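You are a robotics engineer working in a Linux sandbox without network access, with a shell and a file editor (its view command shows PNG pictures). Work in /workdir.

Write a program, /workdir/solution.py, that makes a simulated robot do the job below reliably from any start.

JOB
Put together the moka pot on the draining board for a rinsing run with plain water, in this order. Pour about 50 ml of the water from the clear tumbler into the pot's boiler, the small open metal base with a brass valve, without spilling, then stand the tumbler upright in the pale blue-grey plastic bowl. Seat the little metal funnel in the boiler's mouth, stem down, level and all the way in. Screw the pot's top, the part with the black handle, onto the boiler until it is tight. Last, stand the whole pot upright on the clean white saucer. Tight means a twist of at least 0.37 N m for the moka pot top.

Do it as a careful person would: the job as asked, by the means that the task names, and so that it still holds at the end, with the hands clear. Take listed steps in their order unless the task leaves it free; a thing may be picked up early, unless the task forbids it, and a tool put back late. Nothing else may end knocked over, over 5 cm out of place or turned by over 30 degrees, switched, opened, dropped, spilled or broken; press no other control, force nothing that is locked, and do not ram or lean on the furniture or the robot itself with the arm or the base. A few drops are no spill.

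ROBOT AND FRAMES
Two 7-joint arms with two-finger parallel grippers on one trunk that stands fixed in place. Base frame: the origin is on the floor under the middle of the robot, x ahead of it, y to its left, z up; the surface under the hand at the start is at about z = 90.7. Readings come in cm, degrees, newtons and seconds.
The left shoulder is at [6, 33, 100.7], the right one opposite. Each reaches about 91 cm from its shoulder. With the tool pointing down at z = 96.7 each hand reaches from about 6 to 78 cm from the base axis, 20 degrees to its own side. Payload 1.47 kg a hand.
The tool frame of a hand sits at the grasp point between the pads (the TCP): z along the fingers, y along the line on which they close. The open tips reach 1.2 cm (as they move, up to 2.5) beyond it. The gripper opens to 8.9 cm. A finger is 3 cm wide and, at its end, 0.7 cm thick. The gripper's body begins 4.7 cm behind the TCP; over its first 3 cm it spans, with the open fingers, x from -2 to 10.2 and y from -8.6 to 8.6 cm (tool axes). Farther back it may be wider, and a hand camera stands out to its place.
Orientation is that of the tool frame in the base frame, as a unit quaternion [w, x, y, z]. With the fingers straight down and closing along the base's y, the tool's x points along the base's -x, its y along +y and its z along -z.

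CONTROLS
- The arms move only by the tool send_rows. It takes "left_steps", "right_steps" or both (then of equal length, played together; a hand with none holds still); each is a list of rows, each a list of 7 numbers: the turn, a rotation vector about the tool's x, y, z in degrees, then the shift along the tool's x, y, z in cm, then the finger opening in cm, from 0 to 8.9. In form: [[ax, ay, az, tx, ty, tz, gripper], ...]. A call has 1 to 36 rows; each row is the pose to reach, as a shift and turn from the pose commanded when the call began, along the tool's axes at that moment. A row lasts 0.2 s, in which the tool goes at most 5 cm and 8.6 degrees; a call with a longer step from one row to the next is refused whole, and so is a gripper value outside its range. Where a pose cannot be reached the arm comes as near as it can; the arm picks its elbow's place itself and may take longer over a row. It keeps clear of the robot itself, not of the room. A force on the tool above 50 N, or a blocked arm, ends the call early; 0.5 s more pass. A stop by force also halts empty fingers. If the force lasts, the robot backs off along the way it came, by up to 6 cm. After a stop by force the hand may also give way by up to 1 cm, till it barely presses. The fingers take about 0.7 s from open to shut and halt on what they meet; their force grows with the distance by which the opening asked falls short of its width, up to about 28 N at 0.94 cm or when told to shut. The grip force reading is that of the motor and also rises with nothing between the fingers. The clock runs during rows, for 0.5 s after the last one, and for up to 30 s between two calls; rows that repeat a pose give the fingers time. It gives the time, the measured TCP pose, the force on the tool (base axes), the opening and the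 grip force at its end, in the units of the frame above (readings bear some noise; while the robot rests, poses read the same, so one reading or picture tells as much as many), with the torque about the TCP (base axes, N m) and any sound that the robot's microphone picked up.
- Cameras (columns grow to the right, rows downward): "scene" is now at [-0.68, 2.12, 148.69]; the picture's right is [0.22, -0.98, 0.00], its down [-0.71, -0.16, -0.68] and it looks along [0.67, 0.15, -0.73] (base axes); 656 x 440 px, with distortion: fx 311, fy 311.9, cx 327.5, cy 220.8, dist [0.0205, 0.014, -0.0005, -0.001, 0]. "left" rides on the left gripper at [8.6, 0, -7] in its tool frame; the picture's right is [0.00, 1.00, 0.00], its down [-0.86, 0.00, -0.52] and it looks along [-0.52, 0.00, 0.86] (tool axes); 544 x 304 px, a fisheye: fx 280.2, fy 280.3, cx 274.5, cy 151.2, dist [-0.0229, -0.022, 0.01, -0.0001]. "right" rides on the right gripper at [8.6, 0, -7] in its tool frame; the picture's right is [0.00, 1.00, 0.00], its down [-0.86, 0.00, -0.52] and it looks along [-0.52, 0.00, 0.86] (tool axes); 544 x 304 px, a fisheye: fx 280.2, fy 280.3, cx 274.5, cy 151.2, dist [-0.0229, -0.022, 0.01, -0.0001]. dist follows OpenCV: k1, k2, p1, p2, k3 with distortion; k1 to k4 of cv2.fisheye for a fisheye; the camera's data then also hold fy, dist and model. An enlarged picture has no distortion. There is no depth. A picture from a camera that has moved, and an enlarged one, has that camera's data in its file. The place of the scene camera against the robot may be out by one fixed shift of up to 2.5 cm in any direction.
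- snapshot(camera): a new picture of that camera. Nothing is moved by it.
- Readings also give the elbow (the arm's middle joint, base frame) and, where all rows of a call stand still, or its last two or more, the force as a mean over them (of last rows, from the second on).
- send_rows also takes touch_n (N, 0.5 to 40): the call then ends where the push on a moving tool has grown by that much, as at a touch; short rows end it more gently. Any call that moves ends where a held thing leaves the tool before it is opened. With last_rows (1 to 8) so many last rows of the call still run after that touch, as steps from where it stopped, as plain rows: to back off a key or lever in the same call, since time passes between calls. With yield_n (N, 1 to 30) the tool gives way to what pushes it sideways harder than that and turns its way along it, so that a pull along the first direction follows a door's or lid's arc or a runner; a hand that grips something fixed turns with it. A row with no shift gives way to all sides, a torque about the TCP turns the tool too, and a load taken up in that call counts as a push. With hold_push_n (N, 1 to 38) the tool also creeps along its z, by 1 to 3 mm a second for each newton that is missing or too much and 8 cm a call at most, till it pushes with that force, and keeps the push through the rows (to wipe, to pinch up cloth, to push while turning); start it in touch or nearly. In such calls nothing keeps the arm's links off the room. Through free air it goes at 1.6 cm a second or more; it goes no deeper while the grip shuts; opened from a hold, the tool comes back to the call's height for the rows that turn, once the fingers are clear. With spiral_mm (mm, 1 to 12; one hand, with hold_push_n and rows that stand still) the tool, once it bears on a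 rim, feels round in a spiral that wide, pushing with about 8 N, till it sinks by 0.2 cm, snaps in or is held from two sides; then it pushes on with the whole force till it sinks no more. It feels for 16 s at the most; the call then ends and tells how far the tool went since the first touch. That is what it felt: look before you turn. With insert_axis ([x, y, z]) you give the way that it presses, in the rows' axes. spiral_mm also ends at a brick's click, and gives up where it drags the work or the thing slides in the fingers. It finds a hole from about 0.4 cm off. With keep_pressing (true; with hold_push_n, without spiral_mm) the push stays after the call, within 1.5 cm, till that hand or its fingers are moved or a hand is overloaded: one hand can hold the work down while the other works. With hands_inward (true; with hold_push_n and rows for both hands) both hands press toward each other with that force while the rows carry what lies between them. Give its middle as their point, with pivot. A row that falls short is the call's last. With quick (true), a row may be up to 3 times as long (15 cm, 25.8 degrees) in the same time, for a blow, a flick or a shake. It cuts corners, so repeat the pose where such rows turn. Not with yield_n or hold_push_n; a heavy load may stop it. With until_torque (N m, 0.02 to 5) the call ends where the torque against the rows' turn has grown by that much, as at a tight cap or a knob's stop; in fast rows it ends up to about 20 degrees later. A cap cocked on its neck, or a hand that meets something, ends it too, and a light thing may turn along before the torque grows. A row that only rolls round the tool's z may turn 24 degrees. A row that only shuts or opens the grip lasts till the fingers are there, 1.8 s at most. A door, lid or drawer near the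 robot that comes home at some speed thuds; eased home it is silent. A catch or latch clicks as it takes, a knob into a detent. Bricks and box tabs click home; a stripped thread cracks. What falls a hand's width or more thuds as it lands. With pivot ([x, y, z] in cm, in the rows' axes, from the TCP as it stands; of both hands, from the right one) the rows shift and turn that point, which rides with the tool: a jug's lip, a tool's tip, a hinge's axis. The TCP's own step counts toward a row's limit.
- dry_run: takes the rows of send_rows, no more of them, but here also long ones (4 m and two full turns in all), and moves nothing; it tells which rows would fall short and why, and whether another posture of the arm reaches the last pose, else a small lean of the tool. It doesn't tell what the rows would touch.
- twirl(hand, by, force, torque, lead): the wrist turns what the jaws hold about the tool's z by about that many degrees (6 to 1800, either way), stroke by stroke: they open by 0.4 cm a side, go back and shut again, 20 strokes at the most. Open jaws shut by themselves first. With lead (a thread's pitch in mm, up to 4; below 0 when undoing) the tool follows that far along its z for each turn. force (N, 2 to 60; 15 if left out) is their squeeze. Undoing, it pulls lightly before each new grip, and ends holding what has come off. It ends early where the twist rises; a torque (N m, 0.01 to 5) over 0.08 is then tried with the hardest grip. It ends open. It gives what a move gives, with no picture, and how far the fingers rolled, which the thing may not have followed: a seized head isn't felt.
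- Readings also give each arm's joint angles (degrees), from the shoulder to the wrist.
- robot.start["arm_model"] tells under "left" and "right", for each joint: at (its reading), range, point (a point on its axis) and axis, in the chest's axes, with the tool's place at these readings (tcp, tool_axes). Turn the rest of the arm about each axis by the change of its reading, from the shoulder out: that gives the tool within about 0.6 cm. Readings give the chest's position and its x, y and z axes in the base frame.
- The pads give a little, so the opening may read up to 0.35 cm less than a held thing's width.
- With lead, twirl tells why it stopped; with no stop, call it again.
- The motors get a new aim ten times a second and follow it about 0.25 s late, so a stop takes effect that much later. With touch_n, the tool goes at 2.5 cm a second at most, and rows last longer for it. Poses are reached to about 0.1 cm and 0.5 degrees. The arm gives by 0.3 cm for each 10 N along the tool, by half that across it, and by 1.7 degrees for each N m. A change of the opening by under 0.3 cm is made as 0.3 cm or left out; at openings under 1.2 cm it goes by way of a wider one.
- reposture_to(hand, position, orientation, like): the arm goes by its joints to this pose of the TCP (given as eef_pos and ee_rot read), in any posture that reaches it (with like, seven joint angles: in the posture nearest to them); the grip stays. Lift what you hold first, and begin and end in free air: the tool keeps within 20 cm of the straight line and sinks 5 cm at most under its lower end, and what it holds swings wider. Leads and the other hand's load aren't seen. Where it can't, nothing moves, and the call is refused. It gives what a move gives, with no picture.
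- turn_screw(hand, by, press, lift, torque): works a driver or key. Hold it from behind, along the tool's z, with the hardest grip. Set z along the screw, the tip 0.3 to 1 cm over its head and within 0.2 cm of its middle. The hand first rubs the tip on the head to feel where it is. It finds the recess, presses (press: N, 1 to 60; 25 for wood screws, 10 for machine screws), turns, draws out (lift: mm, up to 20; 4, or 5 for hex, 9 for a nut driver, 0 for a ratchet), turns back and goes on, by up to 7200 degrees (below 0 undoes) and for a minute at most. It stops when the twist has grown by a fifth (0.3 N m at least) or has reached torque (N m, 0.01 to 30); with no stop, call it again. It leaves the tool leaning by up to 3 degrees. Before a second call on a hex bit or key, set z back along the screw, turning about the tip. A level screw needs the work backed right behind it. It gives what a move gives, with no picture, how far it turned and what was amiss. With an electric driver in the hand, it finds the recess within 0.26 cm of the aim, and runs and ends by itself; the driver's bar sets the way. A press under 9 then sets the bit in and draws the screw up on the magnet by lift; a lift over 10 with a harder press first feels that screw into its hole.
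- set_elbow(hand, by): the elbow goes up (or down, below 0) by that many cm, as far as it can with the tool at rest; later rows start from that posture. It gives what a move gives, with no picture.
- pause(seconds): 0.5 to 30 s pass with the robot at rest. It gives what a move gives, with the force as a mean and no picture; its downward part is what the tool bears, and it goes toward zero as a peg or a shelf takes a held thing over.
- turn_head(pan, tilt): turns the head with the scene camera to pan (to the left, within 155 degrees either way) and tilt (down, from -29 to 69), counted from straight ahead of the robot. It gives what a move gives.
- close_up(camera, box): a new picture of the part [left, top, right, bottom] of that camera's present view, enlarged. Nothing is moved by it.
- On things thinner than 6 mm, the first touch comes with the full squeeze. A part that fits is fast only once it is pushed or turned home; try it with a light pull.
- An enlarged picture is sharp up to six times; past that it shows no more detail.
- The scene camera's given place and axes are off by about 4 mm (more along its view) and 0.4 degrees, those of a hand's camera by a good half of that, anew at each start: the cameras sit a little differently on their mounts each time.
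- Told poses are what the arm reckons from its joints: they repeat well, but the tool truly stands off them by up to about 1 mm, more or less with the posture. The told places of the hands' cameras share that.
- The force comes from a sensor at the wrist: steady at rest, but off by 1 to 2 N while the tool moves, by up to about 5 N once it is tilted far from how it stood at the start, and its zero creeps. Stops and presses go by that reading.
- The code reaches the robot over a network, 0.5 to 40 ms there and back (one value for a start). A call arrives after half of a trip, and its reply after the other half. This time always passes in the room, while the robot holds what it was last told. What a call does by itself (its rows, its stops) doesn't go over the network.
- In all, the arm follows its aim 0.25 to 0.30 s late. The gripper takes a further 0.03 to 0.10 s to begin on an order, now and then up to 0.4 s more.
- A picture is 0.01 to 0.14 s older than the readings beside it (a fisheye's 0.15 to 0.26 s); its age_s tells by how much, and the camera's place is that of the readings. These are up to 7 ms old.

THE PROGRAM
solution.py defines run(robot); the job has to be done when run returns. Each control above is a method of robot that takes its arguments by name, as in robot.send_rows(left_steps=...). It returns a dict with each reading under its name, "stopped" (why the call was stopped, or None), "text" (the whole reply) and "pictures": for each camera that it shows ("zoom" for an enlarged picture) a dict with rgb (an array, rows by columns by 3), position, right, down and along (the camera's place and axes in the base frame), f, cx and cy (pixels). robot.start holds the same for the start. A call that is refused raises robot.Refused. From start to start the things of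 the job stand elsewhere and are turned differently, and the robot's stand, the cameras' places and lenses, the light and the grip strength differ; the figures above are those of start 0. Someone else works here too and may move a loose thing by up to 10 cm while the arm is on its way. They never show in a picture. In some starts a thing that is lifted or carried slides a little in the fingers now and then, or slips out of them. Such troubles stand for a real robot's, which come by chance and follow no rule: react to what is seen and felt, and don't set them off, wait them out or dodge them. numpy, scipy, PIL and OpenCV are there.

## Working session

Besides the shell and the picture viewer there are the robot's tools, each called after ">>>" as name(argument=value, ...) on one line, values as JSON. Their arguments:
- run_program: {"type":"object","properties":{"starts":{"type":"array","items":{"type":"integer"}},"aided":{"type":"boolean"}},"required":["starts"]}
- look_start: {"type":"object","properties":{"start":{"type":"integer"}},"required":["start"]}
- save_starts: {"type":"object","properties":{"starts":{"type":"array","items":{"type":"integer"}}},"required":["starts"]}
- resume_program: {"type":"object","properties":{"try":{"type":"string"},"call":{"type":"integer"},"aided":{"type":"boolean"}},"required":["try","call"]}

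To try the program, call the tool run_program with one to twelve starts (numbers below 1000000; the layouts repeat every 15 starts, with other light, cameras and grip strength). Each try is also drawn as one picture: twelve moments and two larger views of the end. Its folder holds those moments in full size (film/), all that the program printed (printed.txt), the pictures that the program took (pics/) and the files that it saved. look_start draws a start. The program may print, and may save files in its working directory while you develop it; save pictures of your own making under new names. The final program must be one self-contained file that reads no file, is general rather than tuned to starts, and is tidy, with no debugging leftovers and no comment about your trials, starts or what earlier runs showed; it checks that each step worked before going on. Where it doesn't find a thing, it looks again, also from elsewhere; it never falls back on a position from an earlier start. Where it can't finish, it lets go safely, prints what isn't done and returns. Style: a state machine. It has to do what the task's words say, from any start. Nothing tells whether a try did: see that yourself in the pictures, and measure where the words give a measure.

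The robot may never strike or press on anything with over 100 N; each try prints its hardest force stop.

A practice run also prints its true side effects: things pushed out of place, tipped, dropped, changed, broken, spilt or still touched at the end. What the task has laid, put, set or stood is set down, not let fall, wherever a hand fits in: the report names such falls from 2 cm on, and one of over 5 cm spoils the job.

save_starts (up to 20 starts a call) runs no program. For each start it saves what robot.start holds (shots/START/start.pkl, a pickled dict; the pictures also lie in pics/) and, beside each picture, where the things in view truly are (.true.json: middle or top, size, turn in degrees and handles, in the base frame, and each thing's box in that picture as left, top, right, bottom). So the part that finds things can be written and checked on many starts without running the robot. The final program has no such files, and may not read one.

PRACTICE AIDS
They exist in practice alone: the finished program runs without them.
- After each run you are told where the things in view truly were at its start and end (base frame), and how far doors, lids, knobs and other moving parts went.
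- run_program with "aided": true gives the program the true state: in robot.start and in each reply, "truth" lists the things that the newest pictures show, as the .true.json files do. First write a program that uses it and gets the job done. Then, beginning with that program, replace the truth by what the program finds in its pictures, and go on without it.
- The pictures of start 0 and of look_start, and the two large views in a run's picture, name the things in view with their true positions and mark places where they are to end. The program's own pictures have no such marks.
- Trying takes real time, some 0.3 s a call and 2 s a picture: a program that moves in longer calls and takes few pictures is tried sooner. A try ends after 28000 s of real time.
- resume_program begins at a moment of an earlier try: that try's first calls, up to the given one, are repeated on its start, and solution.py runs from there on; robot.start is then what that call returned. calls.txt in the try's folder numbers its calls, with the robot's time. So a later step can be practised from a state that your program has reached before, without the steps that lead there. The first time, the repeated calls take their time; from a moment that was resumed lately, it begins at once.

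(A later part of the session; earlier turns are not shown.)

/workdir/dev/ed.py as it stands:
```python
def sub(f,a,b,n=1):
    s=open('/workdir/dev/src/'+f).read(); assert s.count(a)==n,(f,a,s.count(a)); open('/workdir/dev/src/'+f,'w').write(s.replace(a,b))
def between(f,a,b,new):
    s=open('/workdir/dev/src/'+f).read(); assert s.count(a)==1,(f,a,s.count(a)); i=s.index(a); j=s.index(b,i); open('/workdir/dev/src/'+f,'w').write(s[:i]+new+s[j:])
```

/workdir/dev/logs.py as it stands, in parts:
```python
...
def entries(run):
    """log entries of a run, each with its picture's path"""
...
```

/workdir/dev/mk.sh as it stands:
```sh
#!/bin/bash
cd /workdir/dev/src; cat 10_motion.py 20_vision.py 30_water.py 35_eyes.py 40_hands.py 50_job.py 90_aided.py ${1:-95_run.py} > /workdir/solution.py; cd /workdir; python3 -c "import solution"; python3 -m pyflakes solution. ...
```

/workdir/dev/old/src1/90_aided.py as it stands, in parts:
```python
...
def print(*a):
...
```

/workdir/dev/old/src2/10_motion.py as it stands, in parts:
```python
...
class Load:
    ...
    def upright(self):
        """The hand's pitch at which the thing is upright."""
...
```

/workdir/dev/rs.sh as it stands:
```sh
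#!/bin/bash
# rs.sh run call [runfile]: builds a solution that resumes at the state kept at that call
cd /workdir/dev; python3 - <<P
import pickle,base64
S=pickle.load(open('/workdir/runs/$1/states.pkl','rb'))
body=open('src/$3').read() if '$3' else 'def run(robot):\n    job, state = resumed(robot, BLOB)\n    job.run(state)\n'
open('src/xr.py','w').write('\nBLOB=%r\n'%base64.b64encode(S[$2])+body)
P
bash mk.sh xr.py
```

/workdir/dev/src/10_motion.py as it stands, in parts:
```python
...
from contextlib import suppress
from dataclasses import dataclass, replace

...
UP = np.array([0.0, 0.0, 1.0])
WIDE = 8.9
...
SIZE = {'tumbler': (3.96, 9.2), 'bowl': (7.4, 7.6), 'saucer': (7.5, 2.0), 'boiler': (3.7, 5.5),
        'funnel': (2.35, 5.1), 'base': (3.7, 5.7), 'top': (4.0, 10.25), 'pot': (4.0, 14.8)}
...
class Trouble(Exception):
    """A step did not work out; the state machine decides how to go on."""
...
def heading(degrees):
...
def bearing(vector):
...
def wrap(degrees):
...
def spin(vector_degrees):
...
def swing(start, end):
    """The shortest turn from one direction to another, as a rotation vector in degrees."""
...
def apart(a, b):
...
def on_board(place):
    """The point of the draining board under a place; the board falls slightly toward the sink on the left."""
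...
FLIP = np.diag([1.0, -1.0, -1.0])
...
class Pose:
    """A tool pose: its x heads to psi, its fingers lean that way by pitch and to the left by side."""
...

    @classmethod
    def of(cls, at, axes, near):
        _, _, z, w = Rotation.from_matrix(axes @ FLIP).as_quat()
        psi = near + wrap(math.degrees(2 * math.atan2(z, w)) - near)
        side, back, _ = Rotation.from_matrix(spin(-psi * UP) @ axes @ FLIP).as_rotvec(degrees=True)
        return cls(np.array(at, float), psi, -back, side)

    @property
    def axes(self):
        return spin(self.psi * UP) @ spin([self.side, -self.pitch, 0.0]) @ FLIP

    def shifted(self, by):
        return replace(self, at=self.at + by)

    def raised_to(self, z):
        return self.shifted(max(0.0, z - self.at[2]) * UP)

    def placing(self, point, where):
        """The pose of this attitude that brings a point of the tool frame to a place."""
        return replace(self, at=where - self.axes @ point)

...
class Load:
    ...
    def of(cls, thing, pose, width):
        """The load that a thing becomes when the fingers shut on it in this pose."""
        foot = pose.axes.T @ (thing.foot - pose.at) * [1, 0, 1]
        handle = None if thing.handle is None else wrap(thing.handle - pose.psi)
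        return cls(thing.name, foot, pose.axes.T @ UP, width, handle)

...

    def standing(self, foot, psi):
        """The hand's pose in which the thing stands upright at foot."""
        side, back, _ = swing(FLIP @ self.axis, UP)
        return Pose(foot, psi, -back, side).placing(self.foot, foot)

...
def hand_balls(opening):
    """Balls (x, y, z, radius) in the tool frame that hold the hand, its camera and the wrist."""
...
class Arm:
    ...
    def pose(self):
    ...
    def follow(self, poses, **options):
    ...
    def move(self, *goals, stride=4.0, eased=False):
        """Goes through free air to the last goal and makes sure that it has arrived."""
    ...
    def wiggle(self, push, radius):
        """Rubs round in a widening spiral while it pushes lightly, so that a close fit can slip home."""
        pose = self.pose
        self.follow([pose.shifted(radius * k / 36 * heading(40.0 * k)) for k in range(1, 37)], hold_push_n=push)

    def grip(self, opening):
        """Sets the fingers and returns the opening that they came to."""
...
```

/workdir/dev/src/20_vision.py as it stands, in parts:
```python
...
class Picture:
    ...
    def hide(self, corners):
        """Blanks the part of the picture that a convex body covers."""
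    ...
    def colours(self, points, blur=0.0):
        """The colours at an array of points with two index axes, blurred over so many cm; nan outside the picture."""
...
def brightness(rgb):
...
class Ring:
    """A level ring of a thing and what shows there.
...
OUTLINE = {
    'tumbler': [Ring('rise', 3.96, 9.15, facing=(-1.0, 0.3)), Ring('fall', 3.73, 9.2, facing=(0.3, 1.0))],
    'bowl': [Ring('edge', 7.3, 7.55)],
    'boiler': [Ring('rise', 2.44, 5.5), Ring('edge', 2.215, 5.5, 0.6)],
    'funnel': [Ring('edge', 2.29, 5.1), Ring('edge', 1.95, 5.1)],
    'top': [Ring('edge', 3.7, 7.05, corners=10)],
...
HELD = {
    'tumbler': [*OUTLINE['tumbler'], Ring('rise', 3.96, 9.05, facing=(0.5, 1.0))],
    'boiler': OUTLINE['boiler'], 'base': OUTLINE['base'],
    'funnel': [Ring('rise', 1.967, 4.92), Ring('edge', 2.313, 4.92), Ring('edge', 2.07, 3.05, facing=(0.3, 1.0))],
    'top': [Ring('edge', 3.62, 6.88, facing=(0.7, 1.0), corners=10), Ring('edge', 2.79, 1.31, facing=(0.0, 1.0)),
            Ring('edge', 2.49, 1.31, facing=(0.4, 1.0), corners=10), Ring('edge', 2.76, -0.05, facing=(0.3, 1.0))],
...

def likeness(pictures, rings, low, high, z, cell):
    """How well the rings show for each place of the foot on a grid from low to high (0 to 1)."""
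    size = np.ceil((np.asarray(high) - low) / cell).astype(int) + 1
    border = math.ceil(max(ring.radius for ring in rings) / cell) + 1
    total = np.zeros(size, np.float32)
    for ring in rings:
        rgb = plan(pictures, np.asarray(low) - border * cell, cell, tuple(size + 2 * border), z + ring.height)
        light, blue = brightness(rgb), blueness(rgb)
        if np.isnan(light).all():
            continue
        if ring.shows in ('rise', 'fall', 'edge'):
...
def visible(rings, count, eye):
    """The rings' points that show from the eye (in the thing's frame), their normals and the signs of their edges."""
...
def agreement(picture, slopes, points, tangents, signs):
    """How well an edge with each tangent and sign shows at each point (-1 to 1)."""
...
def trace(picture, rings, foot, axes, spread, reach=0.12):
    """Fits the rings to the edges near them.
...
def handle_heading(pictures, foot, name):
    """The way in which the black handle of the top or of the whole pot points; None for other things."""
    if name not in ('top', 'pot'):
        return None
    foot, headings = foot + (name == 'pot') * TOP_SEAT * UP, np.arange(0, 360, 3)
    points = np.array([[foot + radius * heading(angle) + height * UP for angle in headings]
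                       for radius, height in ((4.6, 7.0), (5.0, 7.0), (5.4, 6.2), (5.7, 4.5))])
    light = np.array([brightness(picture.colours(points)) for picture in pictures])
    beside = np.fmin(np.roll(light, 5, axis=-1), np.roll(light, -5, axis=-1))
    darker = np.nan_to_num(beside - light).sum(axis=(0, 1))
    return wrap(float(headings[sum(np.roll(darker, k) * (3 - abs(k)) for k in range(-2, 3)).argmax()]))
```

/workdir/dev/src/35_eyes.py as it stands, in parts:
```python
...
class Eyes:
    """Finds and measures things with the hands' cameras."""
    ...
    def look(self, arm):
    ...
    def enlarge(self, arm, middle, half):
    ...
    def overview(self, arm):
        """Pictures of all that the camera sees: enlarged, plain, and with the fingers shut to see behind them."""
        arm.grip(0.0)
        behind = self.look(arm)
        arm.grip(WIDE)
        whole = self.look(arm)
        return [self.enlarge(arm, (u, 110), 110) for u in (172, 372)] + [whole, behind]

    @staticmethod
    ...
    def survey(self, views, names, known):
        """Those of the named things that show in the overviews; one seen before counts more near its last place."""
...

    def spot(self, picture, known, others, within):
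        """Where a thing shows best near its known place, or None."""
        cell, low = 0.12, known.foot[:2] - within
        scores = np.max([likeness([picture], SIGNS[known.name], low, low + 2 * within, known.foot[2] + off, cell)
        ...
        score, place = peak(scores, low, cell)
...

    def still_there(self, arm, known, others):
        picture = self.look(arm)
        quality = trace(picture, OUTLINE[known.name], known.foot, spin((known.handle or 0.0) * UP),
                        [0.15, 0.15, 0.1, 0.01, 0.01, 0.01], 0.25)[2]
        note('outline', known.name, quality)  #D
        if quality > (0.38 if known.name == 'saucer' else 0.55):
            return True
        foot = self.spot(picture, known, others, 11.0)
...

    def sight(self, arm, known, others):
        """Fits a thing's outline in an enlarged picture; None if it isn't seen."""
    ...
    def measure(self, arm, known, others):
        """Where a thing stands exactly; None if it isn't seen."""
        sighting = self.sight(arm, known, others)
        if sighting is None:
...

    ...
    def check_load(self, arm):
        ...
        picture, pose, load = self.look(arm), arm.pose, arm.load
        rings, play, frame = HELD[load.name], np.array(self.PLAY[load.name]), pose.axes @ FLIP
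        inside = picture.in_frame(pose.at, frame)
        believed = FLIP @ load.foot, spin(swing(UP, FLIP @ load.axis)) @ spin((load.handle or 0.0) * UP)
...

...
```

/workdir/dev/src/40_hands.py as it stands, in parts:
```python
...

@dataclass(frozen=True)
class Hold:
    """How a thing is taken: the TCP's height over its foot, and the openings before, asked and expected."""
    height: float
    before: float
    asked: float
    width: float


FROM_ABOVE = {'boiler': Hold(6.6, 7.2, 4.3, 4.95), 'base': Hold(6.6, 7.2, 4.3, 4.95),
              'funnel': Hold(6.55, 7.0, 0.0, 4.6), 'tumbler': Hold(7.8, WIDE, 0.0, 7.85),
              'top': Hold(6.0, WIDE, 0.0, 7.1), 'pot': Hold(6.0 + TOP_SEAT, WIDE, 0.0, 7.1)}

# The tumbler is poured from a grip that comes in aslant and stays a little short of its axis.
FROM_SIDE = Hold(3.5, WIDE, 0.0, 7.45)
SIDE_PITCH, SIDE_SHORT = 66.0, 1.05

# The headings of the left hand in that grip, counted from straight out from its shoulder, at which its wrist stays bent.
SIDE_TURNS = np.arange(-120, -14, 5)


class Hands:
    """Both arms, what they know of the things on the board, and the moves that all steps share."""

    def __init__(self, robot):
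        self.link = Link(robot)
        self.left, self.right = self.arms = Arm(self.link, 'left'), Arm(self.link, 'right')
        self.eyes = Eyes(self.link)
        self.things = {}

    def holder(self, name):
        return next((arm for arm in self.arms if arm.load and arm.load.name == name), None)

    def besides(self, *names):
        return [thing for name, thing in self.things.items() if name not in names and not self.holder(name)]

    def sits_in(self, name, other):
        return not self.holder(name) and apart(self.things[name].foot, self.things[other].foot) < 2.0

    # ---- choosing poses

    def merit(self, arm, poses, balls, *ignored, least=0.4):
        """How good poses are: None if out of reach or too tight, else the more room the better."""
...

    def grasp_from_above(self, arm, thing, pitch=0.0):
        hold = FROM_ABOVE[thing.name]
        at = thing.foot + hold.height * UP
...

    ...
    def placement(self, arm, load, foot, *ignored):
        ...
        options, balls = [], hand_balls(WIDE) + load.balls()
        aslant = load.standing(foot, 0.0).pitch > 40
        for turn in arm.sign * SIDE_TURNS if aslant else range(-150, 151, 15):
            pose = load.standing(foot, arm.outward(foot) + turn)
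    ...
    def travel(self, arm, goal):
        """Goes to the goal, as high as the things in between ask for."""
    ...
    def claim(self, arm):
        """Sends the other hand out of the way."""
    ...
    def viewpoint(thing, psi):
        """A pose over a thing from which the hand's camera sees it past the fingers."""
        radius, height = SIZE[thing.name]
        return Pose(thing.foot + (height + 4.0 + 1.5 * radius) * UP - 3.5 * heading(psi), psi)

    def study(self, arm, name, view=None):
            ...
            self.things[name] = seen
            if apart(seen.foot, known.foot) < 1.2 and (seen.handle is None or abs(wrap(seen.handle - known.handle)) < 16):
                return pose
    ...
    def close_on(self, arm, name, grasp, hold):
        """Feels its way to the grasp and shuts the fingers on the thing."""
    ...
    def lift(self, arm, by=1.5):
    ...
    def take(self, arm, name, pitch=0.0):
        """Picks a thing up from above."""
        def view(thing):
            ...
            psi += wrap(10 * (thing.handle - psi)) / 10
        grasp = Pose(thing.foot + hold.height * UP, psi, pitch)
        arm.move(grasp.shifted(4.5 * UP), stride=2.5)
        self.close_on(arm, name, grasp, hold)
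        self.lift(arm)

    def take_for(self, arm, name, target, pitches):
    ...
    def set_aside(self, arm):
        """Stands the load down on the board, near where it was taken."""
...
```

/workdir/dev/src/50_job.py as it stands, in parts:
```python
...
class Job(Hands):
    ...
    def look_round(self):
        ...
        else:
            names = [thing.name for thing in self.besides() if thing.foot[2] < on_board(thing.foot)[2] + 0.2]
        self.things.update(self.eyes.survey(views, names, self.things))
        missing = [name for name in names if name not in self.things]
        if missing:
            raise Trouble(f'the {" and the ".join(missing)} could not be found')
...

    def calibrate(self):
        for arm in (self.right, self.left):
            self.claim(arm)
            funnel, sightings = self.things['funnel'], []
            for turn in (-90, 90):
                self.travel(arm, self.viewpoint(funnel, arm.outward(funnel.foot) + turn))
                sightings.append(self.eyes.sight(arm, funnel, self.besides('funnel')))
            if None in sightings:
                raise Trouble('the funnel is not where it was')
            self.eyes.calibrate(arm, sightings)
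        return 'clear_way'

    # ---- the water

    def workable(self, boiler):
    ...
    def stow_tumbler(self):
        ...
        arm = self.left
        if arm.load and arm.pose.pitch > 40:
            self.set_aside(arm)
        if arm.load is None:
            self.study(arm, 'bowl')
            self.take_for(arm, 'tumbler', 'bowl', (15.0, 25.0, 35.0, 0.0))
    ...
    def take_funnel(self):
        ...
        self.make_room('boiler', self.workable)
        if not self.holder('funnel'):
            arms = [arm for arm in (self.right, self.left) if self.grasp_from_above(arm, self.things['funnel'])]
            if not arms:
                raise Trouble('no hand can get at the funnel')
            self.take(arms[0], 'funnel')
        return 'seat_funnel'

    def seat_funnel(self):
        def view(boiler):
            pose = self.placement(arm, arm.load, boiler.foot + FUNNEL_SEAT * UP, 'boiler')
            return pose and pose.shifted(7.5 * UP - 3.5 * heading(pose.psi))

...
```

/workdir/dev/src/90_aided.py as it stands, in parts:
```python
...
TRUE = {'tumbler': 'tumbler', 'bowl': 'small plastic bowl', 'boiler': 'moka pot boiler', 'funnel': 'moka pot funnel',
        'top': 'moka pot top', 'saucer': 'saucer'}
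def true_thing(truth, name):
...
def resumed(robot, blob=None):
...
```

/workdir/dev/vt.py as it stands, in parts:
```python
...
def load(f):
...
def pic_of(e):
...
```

```bash
cd /workdir/dev; cp -r src src_v6; python3 - <<'E'
from ed import *
between('10_motion.py','@dataclass\nclass Thing:','@dataclass\nclass Load:','''@dataclass
class Thing:
    """Where a thing is: the middle of its foot, its own upward axis and, for the pot's top, its handle's heading."""
    name: str
    foot: np.ndarray
    handle: float = None
    axis: np.ndarray = field(default_factory=UP.copy)

    @property
    def lies(self):
        return self.axis[2] < 0.9

    @property
    def axes(self):
        return spin(swing(UP, self.axis)) @ spin((self.handle or 0.0) * UP)

    def columns(self):
        """Upright cylinders (x, y, radius, top z) that hold the thing."""
        radius, height = SIZE[self.name]
        if self.lies:
            return [(*middle[:2], radius, middle[2] + radius)
                    for middle in self.foot + np.outer([0.3 * height, 0.8 * height], self.axis)]
        columns = [(*self.foot[:2], radius, self.foot[2] + height)]
        if self.handle is not None:
            columns.append((*(self.foot + 5.2 * heading(self.handle))[:2], 1.2, self.foot[2] + height - 2.9))
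        return columns


''')
sub('10_motion.py','import dataclass, replace','import dataclass, field, replace')
sub('10_motion.py','return cls(thing.name, foot, pose.axes.T @ UP, width, handle)','return cls(thing.name, foot, pose.axes.T @ thing.axis, width, handle)')
sub('10_motion.py','''        pose = self.pose
        self.follow([pose.shifted(radius * k / 36 * heading(40.0 * k)) for k in range(1, 37)], hold_push_n=push)''','''        pose = self.pose
        self.follow([pose.shifted(radius * k / 36 * heading(40.0 * k)) for k in range(1, 37)],
                    hold_push_n=push, insert_axis=(-UP @ pose.axes).tolist())''')
sub('10_motion.py','''"""Rubs round in a widening spiral while it pushes lightly,''','''"""Rubs round in a widening spiral while it pushes down lightly,''')
open('src/20_vision.py','a').write('''

@dataclass(frozen=True)
class Rest:
    """How a thing lies on its side (its tilt and the height of its foot), and what shows of it from above.

    rings are its edges, sides its straight outlines (radius and height at both ends), dark is a dark patch.
    """
    tilt: float
    height: float
    rings: list
    sides: list
    dark: Ring

    def edges(self):
        """Points on its edges with their tangents and signs; its own x points down."""
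        points, normals, signs = visible(self.rings, 14, -heading(0))
        parts = [(points, np.cross(UP, normals), signs)]
        for low, high in np.reshape(self.sides, (-1, 2, 2)):
            count = max(2, round(np.linalg.norm(high - low) / 0.7))
            for way in (-1, 1):
                line = np.linspace([0, way * low[0], low[1]], [0, way * high[0], high[1]], count)
                parts.append((line, np.gradient(line, axis=0), np.zeros(count)))
        return (np.concatenate(part) for part in zip(*parts))

    def placed(self, trials):
        """The feet and the transposed axes for rows of x, y (of a point in its body) and the heading of its upper end."""
        turned = (spin(trials[:, 2:] * UP) @ spin([0.0, self.tilt, 0.0])).transpose(0, 2, 1)
        return on_board((trials[:, :2] - 4.0 * turned[:, 2, :2]).T).T + self.height * UP, turned


UPPER = (0.1, 1.0)
RESTS = {
    'funnel': Rest(62.0, 0.31, [Ring('rise', 1.96, 5.1), Ring('edge', 2.31, 5.05), Ring('edge', 2.07, 3.05, facing=UPPER)],
                   [(0.35, 0.2, 0.35, 1.6), (2.07, 3.1, 2.07, 4.6)], Ring('dark', 0.9, 5.1)),
    'top': Rest(84.0, 2.75, [Ring('edge', *size, facing=UPPER) for size in ((3.6, 7.0), (2.76, 0.0), (2.78, 1.3))],
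                [(2.76, 0.1, 2.76, 1.2), (2.55, 1.8, 3.55, 6.7), (3.2, 7.15, 1.0, 8.1), (0.55, 8.7, 0.95, 10.0)],
                Ring('dark', 0.3, 9.5)),
}


def find_lying(pictures, name, low, high):
    """The likeliest way in which a thing lies on its side between two corners of the board, and its score."""
    rest, random = RESTS[name], np.random.default_rng(0)
    points, tangents, signs = rest.edges()
    patch = rest.dark.points(5)[0]
    lights = [brightness(picture.rgb) for picture in pictures]
    darks = [np.nan_to_num(np.clip((np.nanmedian(light) - light - 0.3) / 0.5, 0, 1)) for light in lights]
    trials = random.uniform([*low, -180], [*high, 180], (int(6000 + 50 * np.prod(high - low)), 3))
    for blur in (0.33, 0.22, 0.13, 0.07, 0.04):
        scores = np.zeros(len(trials))
        for picture, dark in zip(pictures, darks):
            slopes = picture.slopes(max(1.0, blur * picture.focal[0] / (picture.eye - on_board(low))[2]))
            for part in np.array_split(np.arange(len(trials)), math.ceil(len(trials) / 10000)):
                feet, turned = rest.placed(trials[part])
                pixels = picture.pixels(feet[:, None] + patch @ turned).astype(np.float32)
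                scores[part] += 0.3 * cv2.remap(dark, pixels, None, cv2.INTER_LINEAR).mean(1)
                scores[part] += 0.7 * agreement(picture, slopes, feet[:, None] + points @ turned,
                                                tangents @ turned, signs).mean(1)
        kept = trials[np.argsort(-scores)[:400]]
        trials = np.repeat(kept, 12, axis=0) + blur * random.normal(size=(4800, 3)) * [0.7, 0.7, 15.0]
    (foot,), (turned,) = rest.placed(kept[:1])
    thing = Thing(name, foot, None, turned[2])
    if name == 'top':
        rolls = np.array([-162, -126, -90, -54, 54, 90, 126, 162])
        handles = foot + np.array([[radius * heading(roll) + height * UP for radius, height in HANDLE]
                                   for roll in rolls]) @ turned
        light = sum(np.nan_to_num(brightness(picture.colours(handles)), nan=5.0).sum(1) for picture in pictures)
        thing.handle = wrap(kept[0, 2] + rolls[light.argmin()])
    return scores.max() / len(pictures), thing
''')
sub('20_vision.py','''for angle in headings]
                       for radius, height in ((4.6, 7.0), (5.0, 7.0), (5.4, 6.2), (5.7, 4.5))])''','''for angle in headings]
                       for radius, height in HANDLE])''')
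sub('20_vision.py','''

def likeness(''','''
# Points (radius, height) on the top's handle.
HANDLE = ((4.6, 7.0), (5.0, 7.0), (5.4, 6.2), (5.7, 4.5))


def likeness(''')
sub('35_eyes.py','''        """Pictures of all that the camera sees: enlarged, plain, and with the fingers shut to see behind them."""
        arm.grip(0.0)
        behind = self.look(arm)
        arm.grip(WIDE)
        whole = self.look(arm)
        return [self.enlarge(arm, (u, 110), 110) for u in (172, 372)] + [whole, behind]
''','''        """Pictures of all that the camera sees: enlarged, and plain with what lies behind the fingers filled in."""
        arm.grip(0.0)
        behind = self.look(arm)
        arm.grip(WIDE)
        whole = self.look(arm)
        whole.rgb = np.where(np.isnan(whole.rgb), behind.rgb, whole.rgb)
        return [self.enlarge(arm, (u, 110), 110) for u in (172, 372)] + [whole]
''')
sub('35_eyes.py','''    def spot(self, picture, known, others, within):''','''    def fallen(self, pictures, name, known, within, others):
        """How a thing lies on its side near its known place, if it has one; None if it isn't seen so."""
        pictures = copy.deepcopy(pictures)
        for x, y, radius, z in (column for other in others for column in other.columns()):
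            ring = on_board([x, y]) + Ring('edge', radius + 0.3, 0.0).points(16)[0]
            for picture in pictures:
                picture.hide(np.vstack([ring, ring * [1, 1, 0] + z * UP]))
        low, high = self.FIELD
        if known:
            middle = (known.foot + 4.0 * known.axis)[:2]
            low, high = np.clip([middle - within, middle + within], low, high)
        score, thing = find_lying(pictures, name, low, high)
        note('lying', name, score, thing.foot, bearing(thing.axis), thing.handle)  #D
        return thing if score > 0.3 else None

    def spot(self, picture, known, others, within):''')
sub('35_eyes.py','''        picture = self.look(arm)
        quality = trace(picture, OUTLINE[known.name], known.foot, spin((known.handle or 0.0) * UP),
                        [0.15, 0.15, 0.1, 0.01, 0.01, 0.01], 0.25)[2]
''','''        picture = self.look(arm)
        if known.lies:
            seen = self.fallen([picture], known.name, known, 3.0, others)
            return seen is not None and apart(seen.foot, known.foot) < 1.0
        quality = trace(picture, OUTLINE[known.name], known.foot, known.axes, [0.15, 0.15, 0.1, 0.01, 0.01, 0.01], 0.25)[2]
''')
sub('35_eyes.py','''        """Where a thing stands exactly; None if it isn't seen."""
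''','''        """Where a thing is exactly; None if it isn't seen."""
        if known.lies:
            return self.fallen([self.look(arm)], known.name, known, 10.0, others)
''')
sub('35_eyes.py','''        rings, play, frame = HELD[load.name], np.array(self.PLAY[load.name]), pose.axes @ FLIP
''','''        rings = (OUTLINE if load.aslant and load.name != 'tumbler' else HELD)[load.name]
        play, frame = np.array(self.PLAY[load.name]), pose.axes @ FLIP
''')
sub('10_motion.py','''    def standing(self, foot, psi):''','''    @property
    def aslant(self):
        """Whether the hand has to lean far for the thing to be upright."""
        return self.axis[0] > 0.65

    def standing(self, foot, psi):''')
sub('40_hands.py','''        aslant = load.standing(foot, 0.0).pitch > 40
        for turn in arm.sign * SIDE_TURNS if aslant else''','''        for turn in arm.sign * SIDE_TURNS if load.aslant else''')
sub('40_hands.py','''

class Hands:''','''
# Where the fingers pinch a fallen thing: how far up its axis, and where that point then is in the tool frame.
PINCH = {'funnel': (5.0, np.array([-0.7, 0.0, 1.9])), 'top': (6.9, np.array([0.7, 0.0, 1.5]))}


class Hands:''')
sub('40_hands.py','''    def grasp_from_above(self, arm, thing, pitch=0.0):
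        hold''','''    def grasp_fallen(self, arm, thing):
        """A grasp across a thing that lies, from which the hand sets it upright by leaning forward."""
        outward = arm.outward(thing.foot)
        psi = turned = outward + wrap(bearing(thing.axis) - outward)
        if thing.handle is not None:
            roll = wrap(thing.handle - psi)
            turned += math.copysign(18.0, roll * (110.0 - abs(roll)))
        height, point = PINCH[thing.name]
        axes = spin(swing(UP, thing.axis)) @ Pose(thing.foot, turned, 62.0).axes
        grasp = Pose.of(thing.foot, axes, psi).placing(point, thing.foot + height * thing.axis)
        return None if self.merit(arm, [grasp], hand_balls(FROM_ABOVE[thing.name].before), thing.name, least=-0.8) is None else grasp

    def grasp_from_above(self, arm, thing, pitch=0.0):
        if thing.lies:
            return self.grasp_fallen(arm, thing)
        hold''')
sub('40_hands.py',"return Pose(thing.foot + (height + 4.0 + 1.5 * radius) * UP - 3.5 * heading(psi), psi)","return Pose(thing.foot + height * thing.axis + (4.0 + 1.5 * radius) * UP - 3.5 * heading(psi), psi)")
sub('40_hands.py',"if apart(seen.foot, known.foot) < 1.2 and (seen.handle is None or abs(wrap(seen.handle - known.handle)) < 16):","if apart(seen.foot, known.foot) < 1.2 and Rotation.from_matrix(seen.axes.T @ known.axes).magnitude() < 0.28:")
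sub('40_hands.py','''        grasp = Pose(thing.foot + hold.height * UP, psi, pitch)
        arm.move(grasp.shifted(4.5 * UP), stride=2.5)
        self.close_on(arm, name, grasp, hold)
        self.lift(arm)
''','''        grasp = self.grasp_fallen(arm, thing) if thing.lies else Pose(thing.foot + hold.height * UP, psi, pitch)
        if grasp is None:
            raise Trouble(f'the {arm.side} hand cannot get at the {name}')
        arm.move(grasp.shifted(-4.5 * grasp.axes[:, 2]), stride=2.5)
        self.close_on(arm, name, grasp, hold)
        self.lift(arm)
        if thing.lies:
            self.travel(arm, Pose(arm.pose.at + 12.0 * UP, arm.outward(grasp.at) - arm.sign * 50.0))

    def handy(self, name):
        """A hand that can pick a thing up, the right one if it can."""
        for arm in (self.right, self.left):
            if self.grasp_from_above(arm, self.things[name]):
                return arm
        raise Trouble(f'no hand can get at the {name}')
''')
sub('50_job.py','''        if not self.holder('funnel'):
            arms = [arm for arm in (self.right, self.left) if self.grasp_from_above(arm, self.things['funnel'])]
            if not arms:
                raise Trouble('no hand can get at the funnel')
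            self.take(arms[0], 'funnel')
''','''        if not self.holder('funnel'):
            self.take(self.handy('funnel'), 'funnel')
''')
sub('50_job.py',"return pose and pose.shifted(7.5 * UP - 3.5 * heading(pose.psi))","return pose and pose.shifted(7.5 * UP - (10.0 if arm.load.aslant else 3.5) * heading(pose.psi))")
sub('50_job.py','''        if arm.load is None:
            if not self.grasp_from_above(arm, self.things['top']):''','''        if self.things['top'].lies:
            hand = self.holder('top') or self.handy('top')
            if hand.load is None:
                self.take(hand, 'top')
            self.set_aside(hand)
        if arm.load is None:
            if not self.grasp_from_above(arm, self.things['top']):''')
sub('50_job.py','''            names = [thing.name for thing in self.besides() if thing.foot[2] < on_board(thing.foot)[2] + 0.2]
        self.things.update(self.eyes.survey(views, names, self.things))
        missing = [name for name in names if name not in self.things]
''','''            names = [thing.name for thing in self.besides() if thing.lies or thing.foot[2] < on_board(thing.foot)[2] + 0.2]
        found = self.eyes.survey(views, names, self.things)
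        self.things.update(found)
        for name in (name for name in RESTS if name in names and name not in found):
            fallen = self.eyes.fallen([view[2] for view in views], name, self.things.get(name), 17.0, self.besides(name))
            if fallen:
                self.things[name] = fallen
        missing = [name for name in names if name not in self.things]
''')
between('50_job.py','    def calibrate(self):','    # ---- the water','''    def calibrate(self):
        mark = self.things['boiler' if self.things['funnel'].lies else 'funnel']
        for arm in (self.right, self.left):
            self.claim(arm)
            sightings = []
            for turn in (-90, 90):
                self.travel(arm, self.viewpoint(mark, arm.outward(mark.foot) + turn))
                sightings.append(self.eyes.sight(arm, mark, self.besides(mark.name)))
                if sightings[-1] is None:
                    raise Trouble(f'the {mark.name} is not where it was')
            self.eyes.calibrate(arm, sightings)
        return 'clear_way'

''')
sub('50_job.py',"if arm.load and arm.pose.pitch > 40:","if arm.load and arm.load.aslant:")
E
cat > /tmp/f2.py <<'E'
exec(open('/tmp/f1.py').read().split("if __name__")[0].split("REST={")[0])
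def overviews(run):
    E=entries('/workdir/runs/'+run); out=[]
    idx=[i for i,e in enumerate(E) if e['tag']=='survey' and e['kind']=='snapshot' and e['opening']<1]
    for i in idx:
        a,b=pic_of(E[i+1]),pic_of(E[i]); a.rgb=np.where(np.isnan(a.rgb),b.rgb,a.rgb); out.append(a)
    return [out[i:i+2] for i in range(0,len(out)-1,2)]
def note(*a): print('  ',*[np.round(x,2) if not isinstance(x,(str,type(None))) else x for x in a],end='')
Y=Eyes(None)
for run,name,near,true,close in (('030_start70','funnel',(39.3,-15.1),(39.3,-26.2),(9,)),('032_start18','funnel',(47,0),(46.3,-3.4),(33,34,35,36,38)),('032_start42','funnel',(55,-3),(60.7,-3.4),(33,34,35,36,38)),('024_start51','top',(55,-8),(49.3,-8.1),(83,))):
    E=entries('/workdir/runs/'+run); T=sum([e['truth'] or [] for e in E[::-1]],[])[::-1]; oth=[t for t in (true_thing(T,n) for n in TRUE if n!=name) if t]
    K=Thing(name,on_board(near)); print(run,true)
    for k,pics in enumerate(overviews(run)[1:3]):
        t0=time.time(); Y.fallen(pics,name,K,17.,oth); print(' %.1fs'%(time.time()-t0),end=''); Y.fallen(pics,name,K,17.,oth+[Thing('saucer',on_board(true))]); print()
    Y.fallen(pics,name,None,17.,oth); print(' whole')
    for i in close:
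        Y.fallen([pic_of(E[i])],name,K,14.,oth); Y.fallen([pic_of(E[i])],name,K,14.,oth+[Thing('saucer',on_board(true))]); print(' close')
E
python3 /tmp/f2.py
```

```text
030_start70 (39.3, -26.2)
   lying funnel 0.61 [ 39.18 -28.4   91.09] 91.44 None 1.5s   lying funnel 0.22 [ 38.92 -11.53  90.97] 169.05 None
   lying funnel 0.53 [ 38.74 -28.09  91.09] 94.19 None 1.4s   lying funnel 0.2 [42.03  1.66 90.87] -6.75 None
   lying funnel 0.53 [ 38.73 -28.08  91.09] 93.99 None whole
   lying funnel 0.55 [ 39.28 -28.15  91.09] 93.49 None   lying funnel 0.31 [ 46.85 -14.94  90.99] -89.38 None close
032_start18 (46.3, -3.4)
   lying funnel 0.5 [46.83 -1.07 90.89] -98.9 None 1.6s   lying funnel 0.23 [ 38.58 -14.25  90.99] 173.33 None
   lying funnel 0.5 [46.85 -1.08 90.89] -98.96 None whole
   lying funnel 0.84 [46.54 -1.15 90.89] -97.27 None   lying funnel 0.29 [35.81 -8.78 90.95] -179.15 None close
   lying funnel 0.87 [46.78 -1.18 90.89] -100.54 None   lying funnel 0.24 [38.31  3.35 90.85] 172.94 None close
   lying funnel 0.22 [38.61 -9.01 90.95] -172.86 None   lying funnel 0.22 [38.61 -9.   90.95] -173.21 None close
   lying funnel 0.83 [46.79 -1.15 90.89] -100.04 None   lying funnel 0.26 [38.54 -0.28 90.88] 173.95 None close
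   lying funnel 0.84 [46.54 -1.13 90.89] -96.76 None   lying funnel 0.3 [38.36  5.66 90.84] 174.71 None close
032_start42 (60.7, -3.4)
   lying funnel 0.41 [61.2  -0.98 90.89] -88.66 None 1.7s   lying funnel 0.29 [ 74.28 -20.77  91.04] 120.17 None
   lying funnel 0.5 [34.24 16.79 90.75] -175.59 None whole
   lying funnel 0.79 [60.74 -1.12 90.89] -87.84 None   lying funnel 0.39 [ 65.92 -17.16  91.01] -2.02 None close
   lying funnel 0.86 [60.78 -1.06 90.89] -89.56 None   lying funnel 0.28 [ 66.34 -15.34  91.  ] -22.75 None close
   lying funnel 0.2 [45.66 10.57 90.8 ] 176.38 None   lying funnel 0.2 [45.66 10.53 90.8 ] 176.43 None close
   lying funnel 0.83 [60.63 -1.11 90.89] -86.83 None   lying funnel 0.24 [48.13  5.86 90.84] 170.32 None close
   lying funnel 0.83 [60.63 -1.15 90.89] -86.87 None   lying funnel 0.4 [ 65.8  -17.05  91.01] 0.31 None close
024_start51 (49.3, -8.1)
   lying top 0.56 [52.82 -9.28 93.39] 146.07 -159.93 1.8s   lying top 0.23 [ 66.   -25.73  93.51] 35.97 -54.03
   lying top 0.52 [52.93 -8.94 93.39] 147.32 -50.68 1.9s   lying top 0.27 [ 70.82 -10.04  93.4 ] -65.27 132.73
   lying top 0.52 [52.91 -8.95 93.39] 147.06 -50.94 whole
   lying top 0.61 [52.77 -8.84 93.39] 148.02 -13.98   lying top 0.38 [ 65.37 -21.02  93.48] 8.39 170.39 close
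```

```bash
cd /workdir/dev; cat > /tmp/f3.py <<'E'
exec(open('/workdir/dev/vt.py').read())
ims=[]
for run,idx,near in (('032_start18',(36,38),(46.5,-3)),('032_start42',(36,38),(60.7,-3.4))):
    E=entries('/workdir/runs/'+run)
    for i in idx:
        p,z=pic_of(E[i]),pic_of(E[i+1]); n=np.array(near)
        s,t=find_lying([p],'funnel',n-4,n+4); s2,t2=find_lying([z],'funnel',n-4,n+4)
        print(run,i,'%.2f'%s,t.foot,t.foot+5*t.axis,'%.1f'%bearing(t.axis),'| %.2f'%s2,t2.foot,t2.foot+5*t2.axis,'%.1f'%bearing(t2.axis))
        img=np.ascontiguousarray(np.array(Image.open(E[i+1]['pic']).convert('RGB')))
        pts=next(RESTS['funnel'].edges()); ax=spin(bearing(t.axis)*UP)@spin([0,62,0])
        for u,v in z.pixels(t.foot+pts@ax.T): cv2.circle(img,(int(round(u)),int(round(v))),2,(0,255,0),-1)
        ims.append(cv2.resize(img,(450,450)))
Image.fromarray(np.vstack([np.hstack(ims[i:i+2]) for i in range(0,4,2)])).save('/tmp/o.png')
E
python3 /tmp/f3.py
```

```text
032_start18 36 0.83 [46.8  -1.16 90.89] [46.03 -5.51 93.24] -100.0 | 0.81 [46.71 -1.13 90.89] [46.04 -5.49 93.24] -98.8
032_start18 38 0.84 [46.56 -1.13 90.89] [46.03 -5.51 93.24] -96.9 | 0.79 [46.72 -1.15 90.89] [46.06 -5.52 93.24] -98.5
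032_start42 36 0.84 [60.63 -1.13 90.89] [60.86 -5.54 93.24] -87.1 | 0.80 [60.55 -1.14 90.89] [60.8  -5.55 93.24] -86.8
032_start42 38 0.83 [60.6  -1.15 90.89] [60.87 -5.56 93.24] -86.6 | 0.78 [60.59 -1.17 90.89] [60.83 -5.58 93.24] -86.8
```

View /tmp/o.png

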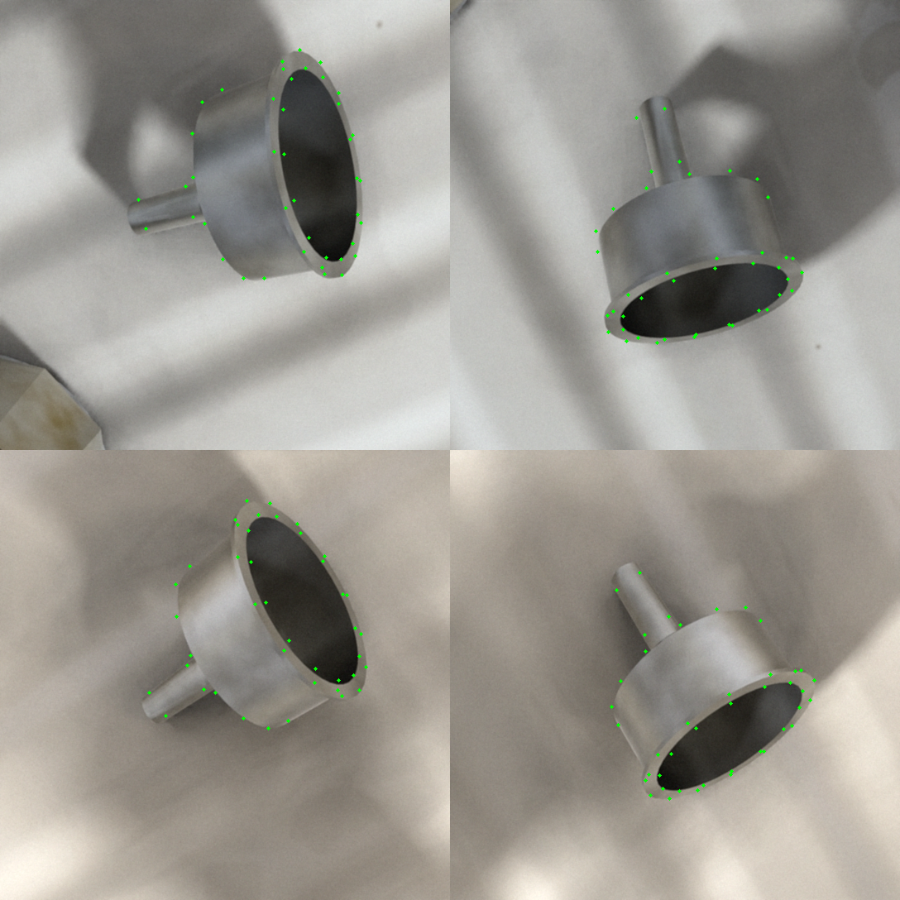

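```bash
cd /workdir/dev; python3 - <<'E'
from ed import *
sub('20_vision.py',"(0.35, 0.2, 0.35, 1.6), (2.07, 3.1, 2.07, 4.6)","(0.3, 0.2, 0.3, 1.6), (2.04, 3.1, 2.04, 4.6)")
sub('20_vision.py',"Ring('edge', 2.31, 5.05), Ring('edge', 2.07, 3.05, facing=UPPER)","Ring('edge', 2.29, 5.1), Ring('edge', 2.04, 3.05, facing=UPPER)")
sub('35_eyes.py',"return thing if score > 0.3 else None","return thing if score > (0.3 if len(pictures) > 1 else 0.45) else None")
E
python3 /tmp/f3.py; python3 - <<'E'
import pickle
for r in ('030_start70','032_start18','032_start42'):
    S=pickle.load(open(f'/workdir/runs/{r}/states.pkl','rb')); print(r,{k:pickle.loads(v)[0] for k,v in list(S.items())[:4]})
E
tail -3 ../runs/032_start26/calls.txt; grep -n "" ../runs/032_start26/notes.txt | tail -12
```

```text
032_start18 36 0.84 [46.73 -1.15 90.89] [46.05 -5.51 93.24] -98.8 | 0.80 [46.77 -1.06 90.89] [46.07 -5.42 93.24] -99.0
032_start18 38 0.85 [46.6  -1.12 90.89] [46.   -5.5  93.24] -97.8 | 0.78 [46.63 -1.18 90.89] [46.   -5.55 93.24] -98.2
032_start42 36 0.84 [60.64 -1.1  90.89] [60.87 -5.51 93.24] -87.0 | 0.77 [60.62 -1.11 90.89] [60.81 -5.52 93.24] -87.5
032_start42 38 0.84 [60.59 -1.11 90.89] [60.88 -5.52 93.24] -86.3 | 0.77 [60.53 -1.18 90.89] [60.86 -5.58 93.24] -85.8
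030_start70 {0: 'look_round', 19: 'calibrate', 31: 'recover', 36: 'look_round'}
032_start18 {159: 'look_round'}
032_start42 {157: 'look_round'}
111 137.6 s send_rows
112 138.6 s pause
113 138.6 s snapshot
18:fit top 0.90 [0.10 -0.04 -0.00]
19:MEASURE top right [-0.04 -0.06 -0.02] 0.25 
20:outline top 0.76
21:HAND lifted top [0.01 0.00 -0.03] tilt 0 expected 0 w 6.95 t 93.20 call 68
22:top [{'name': 'moka pot top', 'centre': [61.2, 8.1, 94.0], 'size': [9.8, 7.0, 6.9], 'yaw': -94.0, 'tilt': 0, 'foot_top_z': [90.5, 97.5]}]
23:spot funnel 0.97 [0.04 0.16]
24:fit funnel 0.97 [0.09 -0.03 0.02]
25:MEASURE funnel right [-0.10 0.07 -0.01] None 
26:outline funnel 0.11
27:spot funnel 0.33 [-9.56 11.08]
28:   MOVED funnel [41.90 0.27 90.57] [41.20 -9.40 89.65] hand right [41.88 0.26 101.60] t 138.60
29:NOT THERE funnel [-0.70 -9.67 -0.92]
```

```bash
cd /workdir/dev; cat > src/x4.py <<'E'
def run(robot):
    job, state = resumed(robot, BLOB)
    job.step = 'take_funnel'
    job.take_top = lambda: None
    try: job.run('look_round')
    except Exception as e:
        import traceback; print(traceback.format_exc()[-600:])
E
bash rs.sh 032_start42 157 x4.py
```

```text
(no output)
```

>>> resume_program(try="032_start42", call=157, aided=true)

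```text
start 42: the program ran to its end; ended at 196 s after 1 calls; force stops 0; side effects: none; picture: runs/033_start42/film.png
truly, at the start (base frame, cm): tumbler middle [42.2, 30.9, 95.0], turned -177.0 degrees; moka pot boiler middle [51.5, 8.3, 93.3], turned -118.0 degrees; moka pot funnel middle [49.4, -4.1, 93.1], turned -114.0 degrees; moka boiler top [51.6, 8.3, 90.9], turned -118.0 degrees; saucer middle [53.2, -25.6, 91.7], turned 41.0 degrees; moka pot lid middle [58.2, -6.9, 98.3], turned to -0.0 degrees (shut 0.0, open 110.0); moka pot top middle [58.2, -8.2, 94.1], turned -90.0 degrees
truly, at the end (base frame, cm): tumbler middle [42.2, 30.9, 95.0], turned -177.0 degrees; moka pot boiler middle [51.5, 8.3, 93.3], turned -118.0 degrees; moka pot funnel middle [60.7, -3.4, 92.1], turned -5.0 degrees; moka boiler top [51.6, 8.3, 90.9], turned -118.0 degrees; saucer middle [53.2, -25.6, 91.7], turned 41.0 degrees; moka pot lid middle [42.3, -5.9, 98.3], turned to -0.0 degrees (shut 0.0, open 110.0); moka pot top middle [42.5, -7.1, 94.1], turned -80.0 degrees
truly, parts that move: moka pot lid turns from 0 (shut) to 110 (open) degrees: -0 at the start, -0 to -0 on the way, -0 at the end; tenth curtain ring slides from 0 (shut) to 397 (open) mm: -0 at the start, -0 to -0 on the way, -0 at the end; eleventh curtain ring slides from 0 (shut) to 471 (open) mm: -0 at the start, -0 to -0 on the way, -0 at the end; ninth curtain ring slides from 0 (shut) to 348 (open) mm: 0 at the start, 0 to 0 on the way, 0 at the end; twelfth curtain ring slides from 0 (shut) to 509 (open) mm: 0 at the start, 0 to 0 on the way, 0 at the end; eighth curtain ring slides from 0 (shut) to 295 (open) mm: -0 at the start, -0 to -0 on the way, -0 at the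 end; thirteenth curtain ring slides from 0 (shut) to 552 (open) mm: -0 at the start, -0 to -0 on the way, -0 at the end; seventh curtain ring slides from 0 (shut) to 252 (open) mm: -0 at the start, -0 to -0 on the way, -0 at the end
^^
  File "solution.py", line 1324, in run
    note('==', state, self.link.readings['time_s'], 'call', STATE['n']); _keep(self, state)  #D
                                                                         ~~~~~^^^^^^^^^^^^^
  File "solution.py", line 1819, in _keep
    STATES[STATE['n']] = pickle.dumps((state, d, job.eyes.errors, [(a.asked, plain(a.load), plain(a.as_taken)) for a in job.arms]))
                         ~~~~~~~~~~~~^^^^^^^^^^^^^^^^^^^^^^^^^^^^^^^^^^^^^^^^^^^^^^^^^^^^^^^^^^^^^^^^^^^^^^^^^^^^^^^^^^^^^^^^^^^^^^
AttributeError: Can't get local object 'run.<locals>.<lambda>'
```

```bash
cd /workdir/dev; sed -i 's/job.take_top = lambda: None/Job.take_top = lambda s: None/' src/x4.py; bash rs.sh 032_start42 157 x4.py
```

```text
(no output)
```

>>> resume_program(try="032_start42", call=157, aided=true)

```text
start 42: the program ran to its end; ended at 375 s after 157 calls; force stops 0; side effects: none; picture: runs/034_start42/film.png
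truly, at the start (base frame, cm): tumbler middle [42.2, 30.9, 95.0], turned -177.0 degrees; moka pot boiler middle [51.5, 8.3, 93.3], turned -118.0 degrees; moka pot funnel middle [49.4, -4.1, 93.1], turned -114.0 degrees; moka boiler top [51.6, 8.3, 90.9], turned -118.0 degrees; saucer middle [53.2, -25.6, 91.7], turned 41.0 degrees; moka pot lid middle [58.2, -6.9, 98.3], turned to -0.0 degrees (shut 0.0, open 110.0); moka pot top middle [58.2, -8.2, 94.1], turned -90.0 degrees
truly, at the end (base frame, cm): tumbler middle [42.2, 30.9, 95.0], turned -177.0 degrees; moka pot boiler middle [51.5, 8.3, 93.3], turned -118.0 degrees; suds bowl top [69.5, 30.7, 90.8], turned -47.0 degrees; moka pot funnel middle [60.8, -3.3, 92.1], turned -5.0 degrees; moka boiler top [51.6, 8.3, 90.9], turned -118.0 degrees; saucer middle [53.2, -25.6, 91.7], turned 41.0 degrees; tenth curtain ring middle [28.2, 51.7, 83.8], slid to -0.0 (shut 0.0, open 39.7); eleventh curtain ring middle [28.2, 43.5, 83.7], slid to -0.0 (shut 0.0, open 47.1); ninth curtain ring middle [28.2, 57.4, 83.8], slid to 0.0 (shut 0.0, open 34.8); twelfth curtain ring middle [28.2, 38.9, 83.7], slid to 0.0 (shut 0.0, open 50.9); eighth curtain ring middle [28.2, 63.4, 83.9], slid to -0.0 (shut 0.0, open 29.5); thirteenth curtain ring middle [28.2, 33.8, 83.7], slid to -0.0 (shut 0.0, open 55.2); seventh curtain ring middle [28.2, 68.6, 83.9], slid to -0.0 (shut 0.0, open 25.2); mug middle [61.5, -66.5, 96.7], turned -55.0 degrees; worn scouring pad middle [62.2, -53.5, 92.6]
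truly, parts that move: moka pot lid turns from 0 (shut) to 110 (open) degrees: -0 at the start, -0 to -0 on the way, -0 at the end; tenth curtain ring slides from 0 (shut) to 397 (open) mm: -0 at the start, -0 to -0 on the way, -0 at the end; eleventh curtain ring slides from 0 (shut) to 471 (open) mm: -0 at the start, -0 to -0 on the way, -0 at the end; ninth curtain ring slides from 0 (shut) to 348 (open) mm: 0 at the start, 0 to 0 on the way, 0 at the end; twelfth curtain ring slides from 0 (shut) to 509 (open) mm: 0 at the start, 0 to 0 on the way, 0 at the end; eighth curtain ring slides from 0 (shut) to 295 (open) mm: -0 at the start, -0 to -0 on the way, -0 at the end; thirteenth curtain ring slides from 0 (shut) to 552 (open) mm: -0 at the start, -0 to -0 on the way, -0 at the end; seventh curtain ring slides from 0 (shut) to 252 (open) mm: -0 at the start, -0 to -0 on the way, -0 at the end
Stopped because no hand can get at the funnel. Not done: seating the funnel; screwing the top on; tightening the top; standing the pot on the saucer.
```

```bash
cd /workdir/dev; cat ../runs/034*/notes.txt | cut -c1-170 | head -60
```

```text
== look_round 195.50 call 0
survey bowl 0.90 [69.64 30.52]
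survey saucer 0.76 [53.26 -25.76]
survey tumbler 0.70 [42.34 30.66]
survey top 0.78 [42.34 -6.02]
survey boiler 0.84 [51.58 8.26]
survey funnel 0.39 [60.12 -7.00]
lying funnel 0.39 [75.59 -22.87 91.05] 123.24 None
== take_funnel 210.00 call 18
lying funnel 0.49 [69.58 -17.14 91.01] -9.39 None
   MOVED funnel [75.59 -22.87 91.05] [60.80 -3.30 89.58] hand right [74.95 -22.03 101.41] t 228.10
MEASURE funnel right [8.78 -13.84 1.43] None 
TROUBLE the right hand cannot get at the funnel
== recover 228.10 call 29
== take_funnel 233.60 call 32
TROUBLE no hand can get at the funnel
== recover 233.60 call 35
== look_round 244.20 call 42
survey bowl 0.92 [69.50 30.52]
survey saucer 0.82 [53.26 -25.76]
survey tumbler 0.77 [42.20 30.66]
survey top 0.79 [42.34 -6.02]
survey boiler 0.85 [51.44 8.26]
survey funnel 0.50 [80.00 -11.20]
lying funnel 0.54 [85.20 -14.63 90.99] 134.11 None
== take_funnel 265.20 call 64
TROUBLE no hand can get at the funnel
== recover 265.20 call 67
== look_round 279.90 call 72
survey bowl 0.94 [69.50 30.52]
survey saucer 0.83 [53.26 -25.76]
survey tumbler 0.83 [42.20 30.66]
survey top 0.79 [42.34 -6.02]
survey boiler 0.85 [51.58 8.12]
survey funnel 0.44 [81.26 -11.48]
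lying funnel 0.43 [83.87 -15.27 90.99] 119.13 None
== take_funnel 299.70 call 94
TROUBLE no hand can get at the funnel
== recover 299.70 call 97
== look_round 313.30 call 102
survey bowl 0.90 [69.50 30.38]
survey saucer 0.79 [53.26 -25.76]
survey tumbler 0.69 [42.34 30.66]
survey top 0.78 [42.34 -5.88]
survey boiler 0.84 [51.58 8.12]
survey funnel 0.36 [82.52 -27.16]
lying funnel 0.35 [78.95 -19.91 91.03] 153.58 None
== take_funnel 330.30 call 121
TROUBLE no hand can get at the funnel
== recover 330.30 call 124
== look_round 341.20 call 126
survey bowl 0.93 [69.50 30.52]
survey saucer 0.82 [53.26 -25.76]
survey tumbler 0.76 [42.20 30.66]
survey top 0.78 [42.34 -6.02]
survey boiler 0.84 [51.44 8.26]
survey funnel 0.53 [80.28 -11.34]
lying funnel 0.51 [85.04 -14.83 90.99] 129.90 None
== take_funnel 360.60 call 147
TROUBLE no hand can get at the funnel
```

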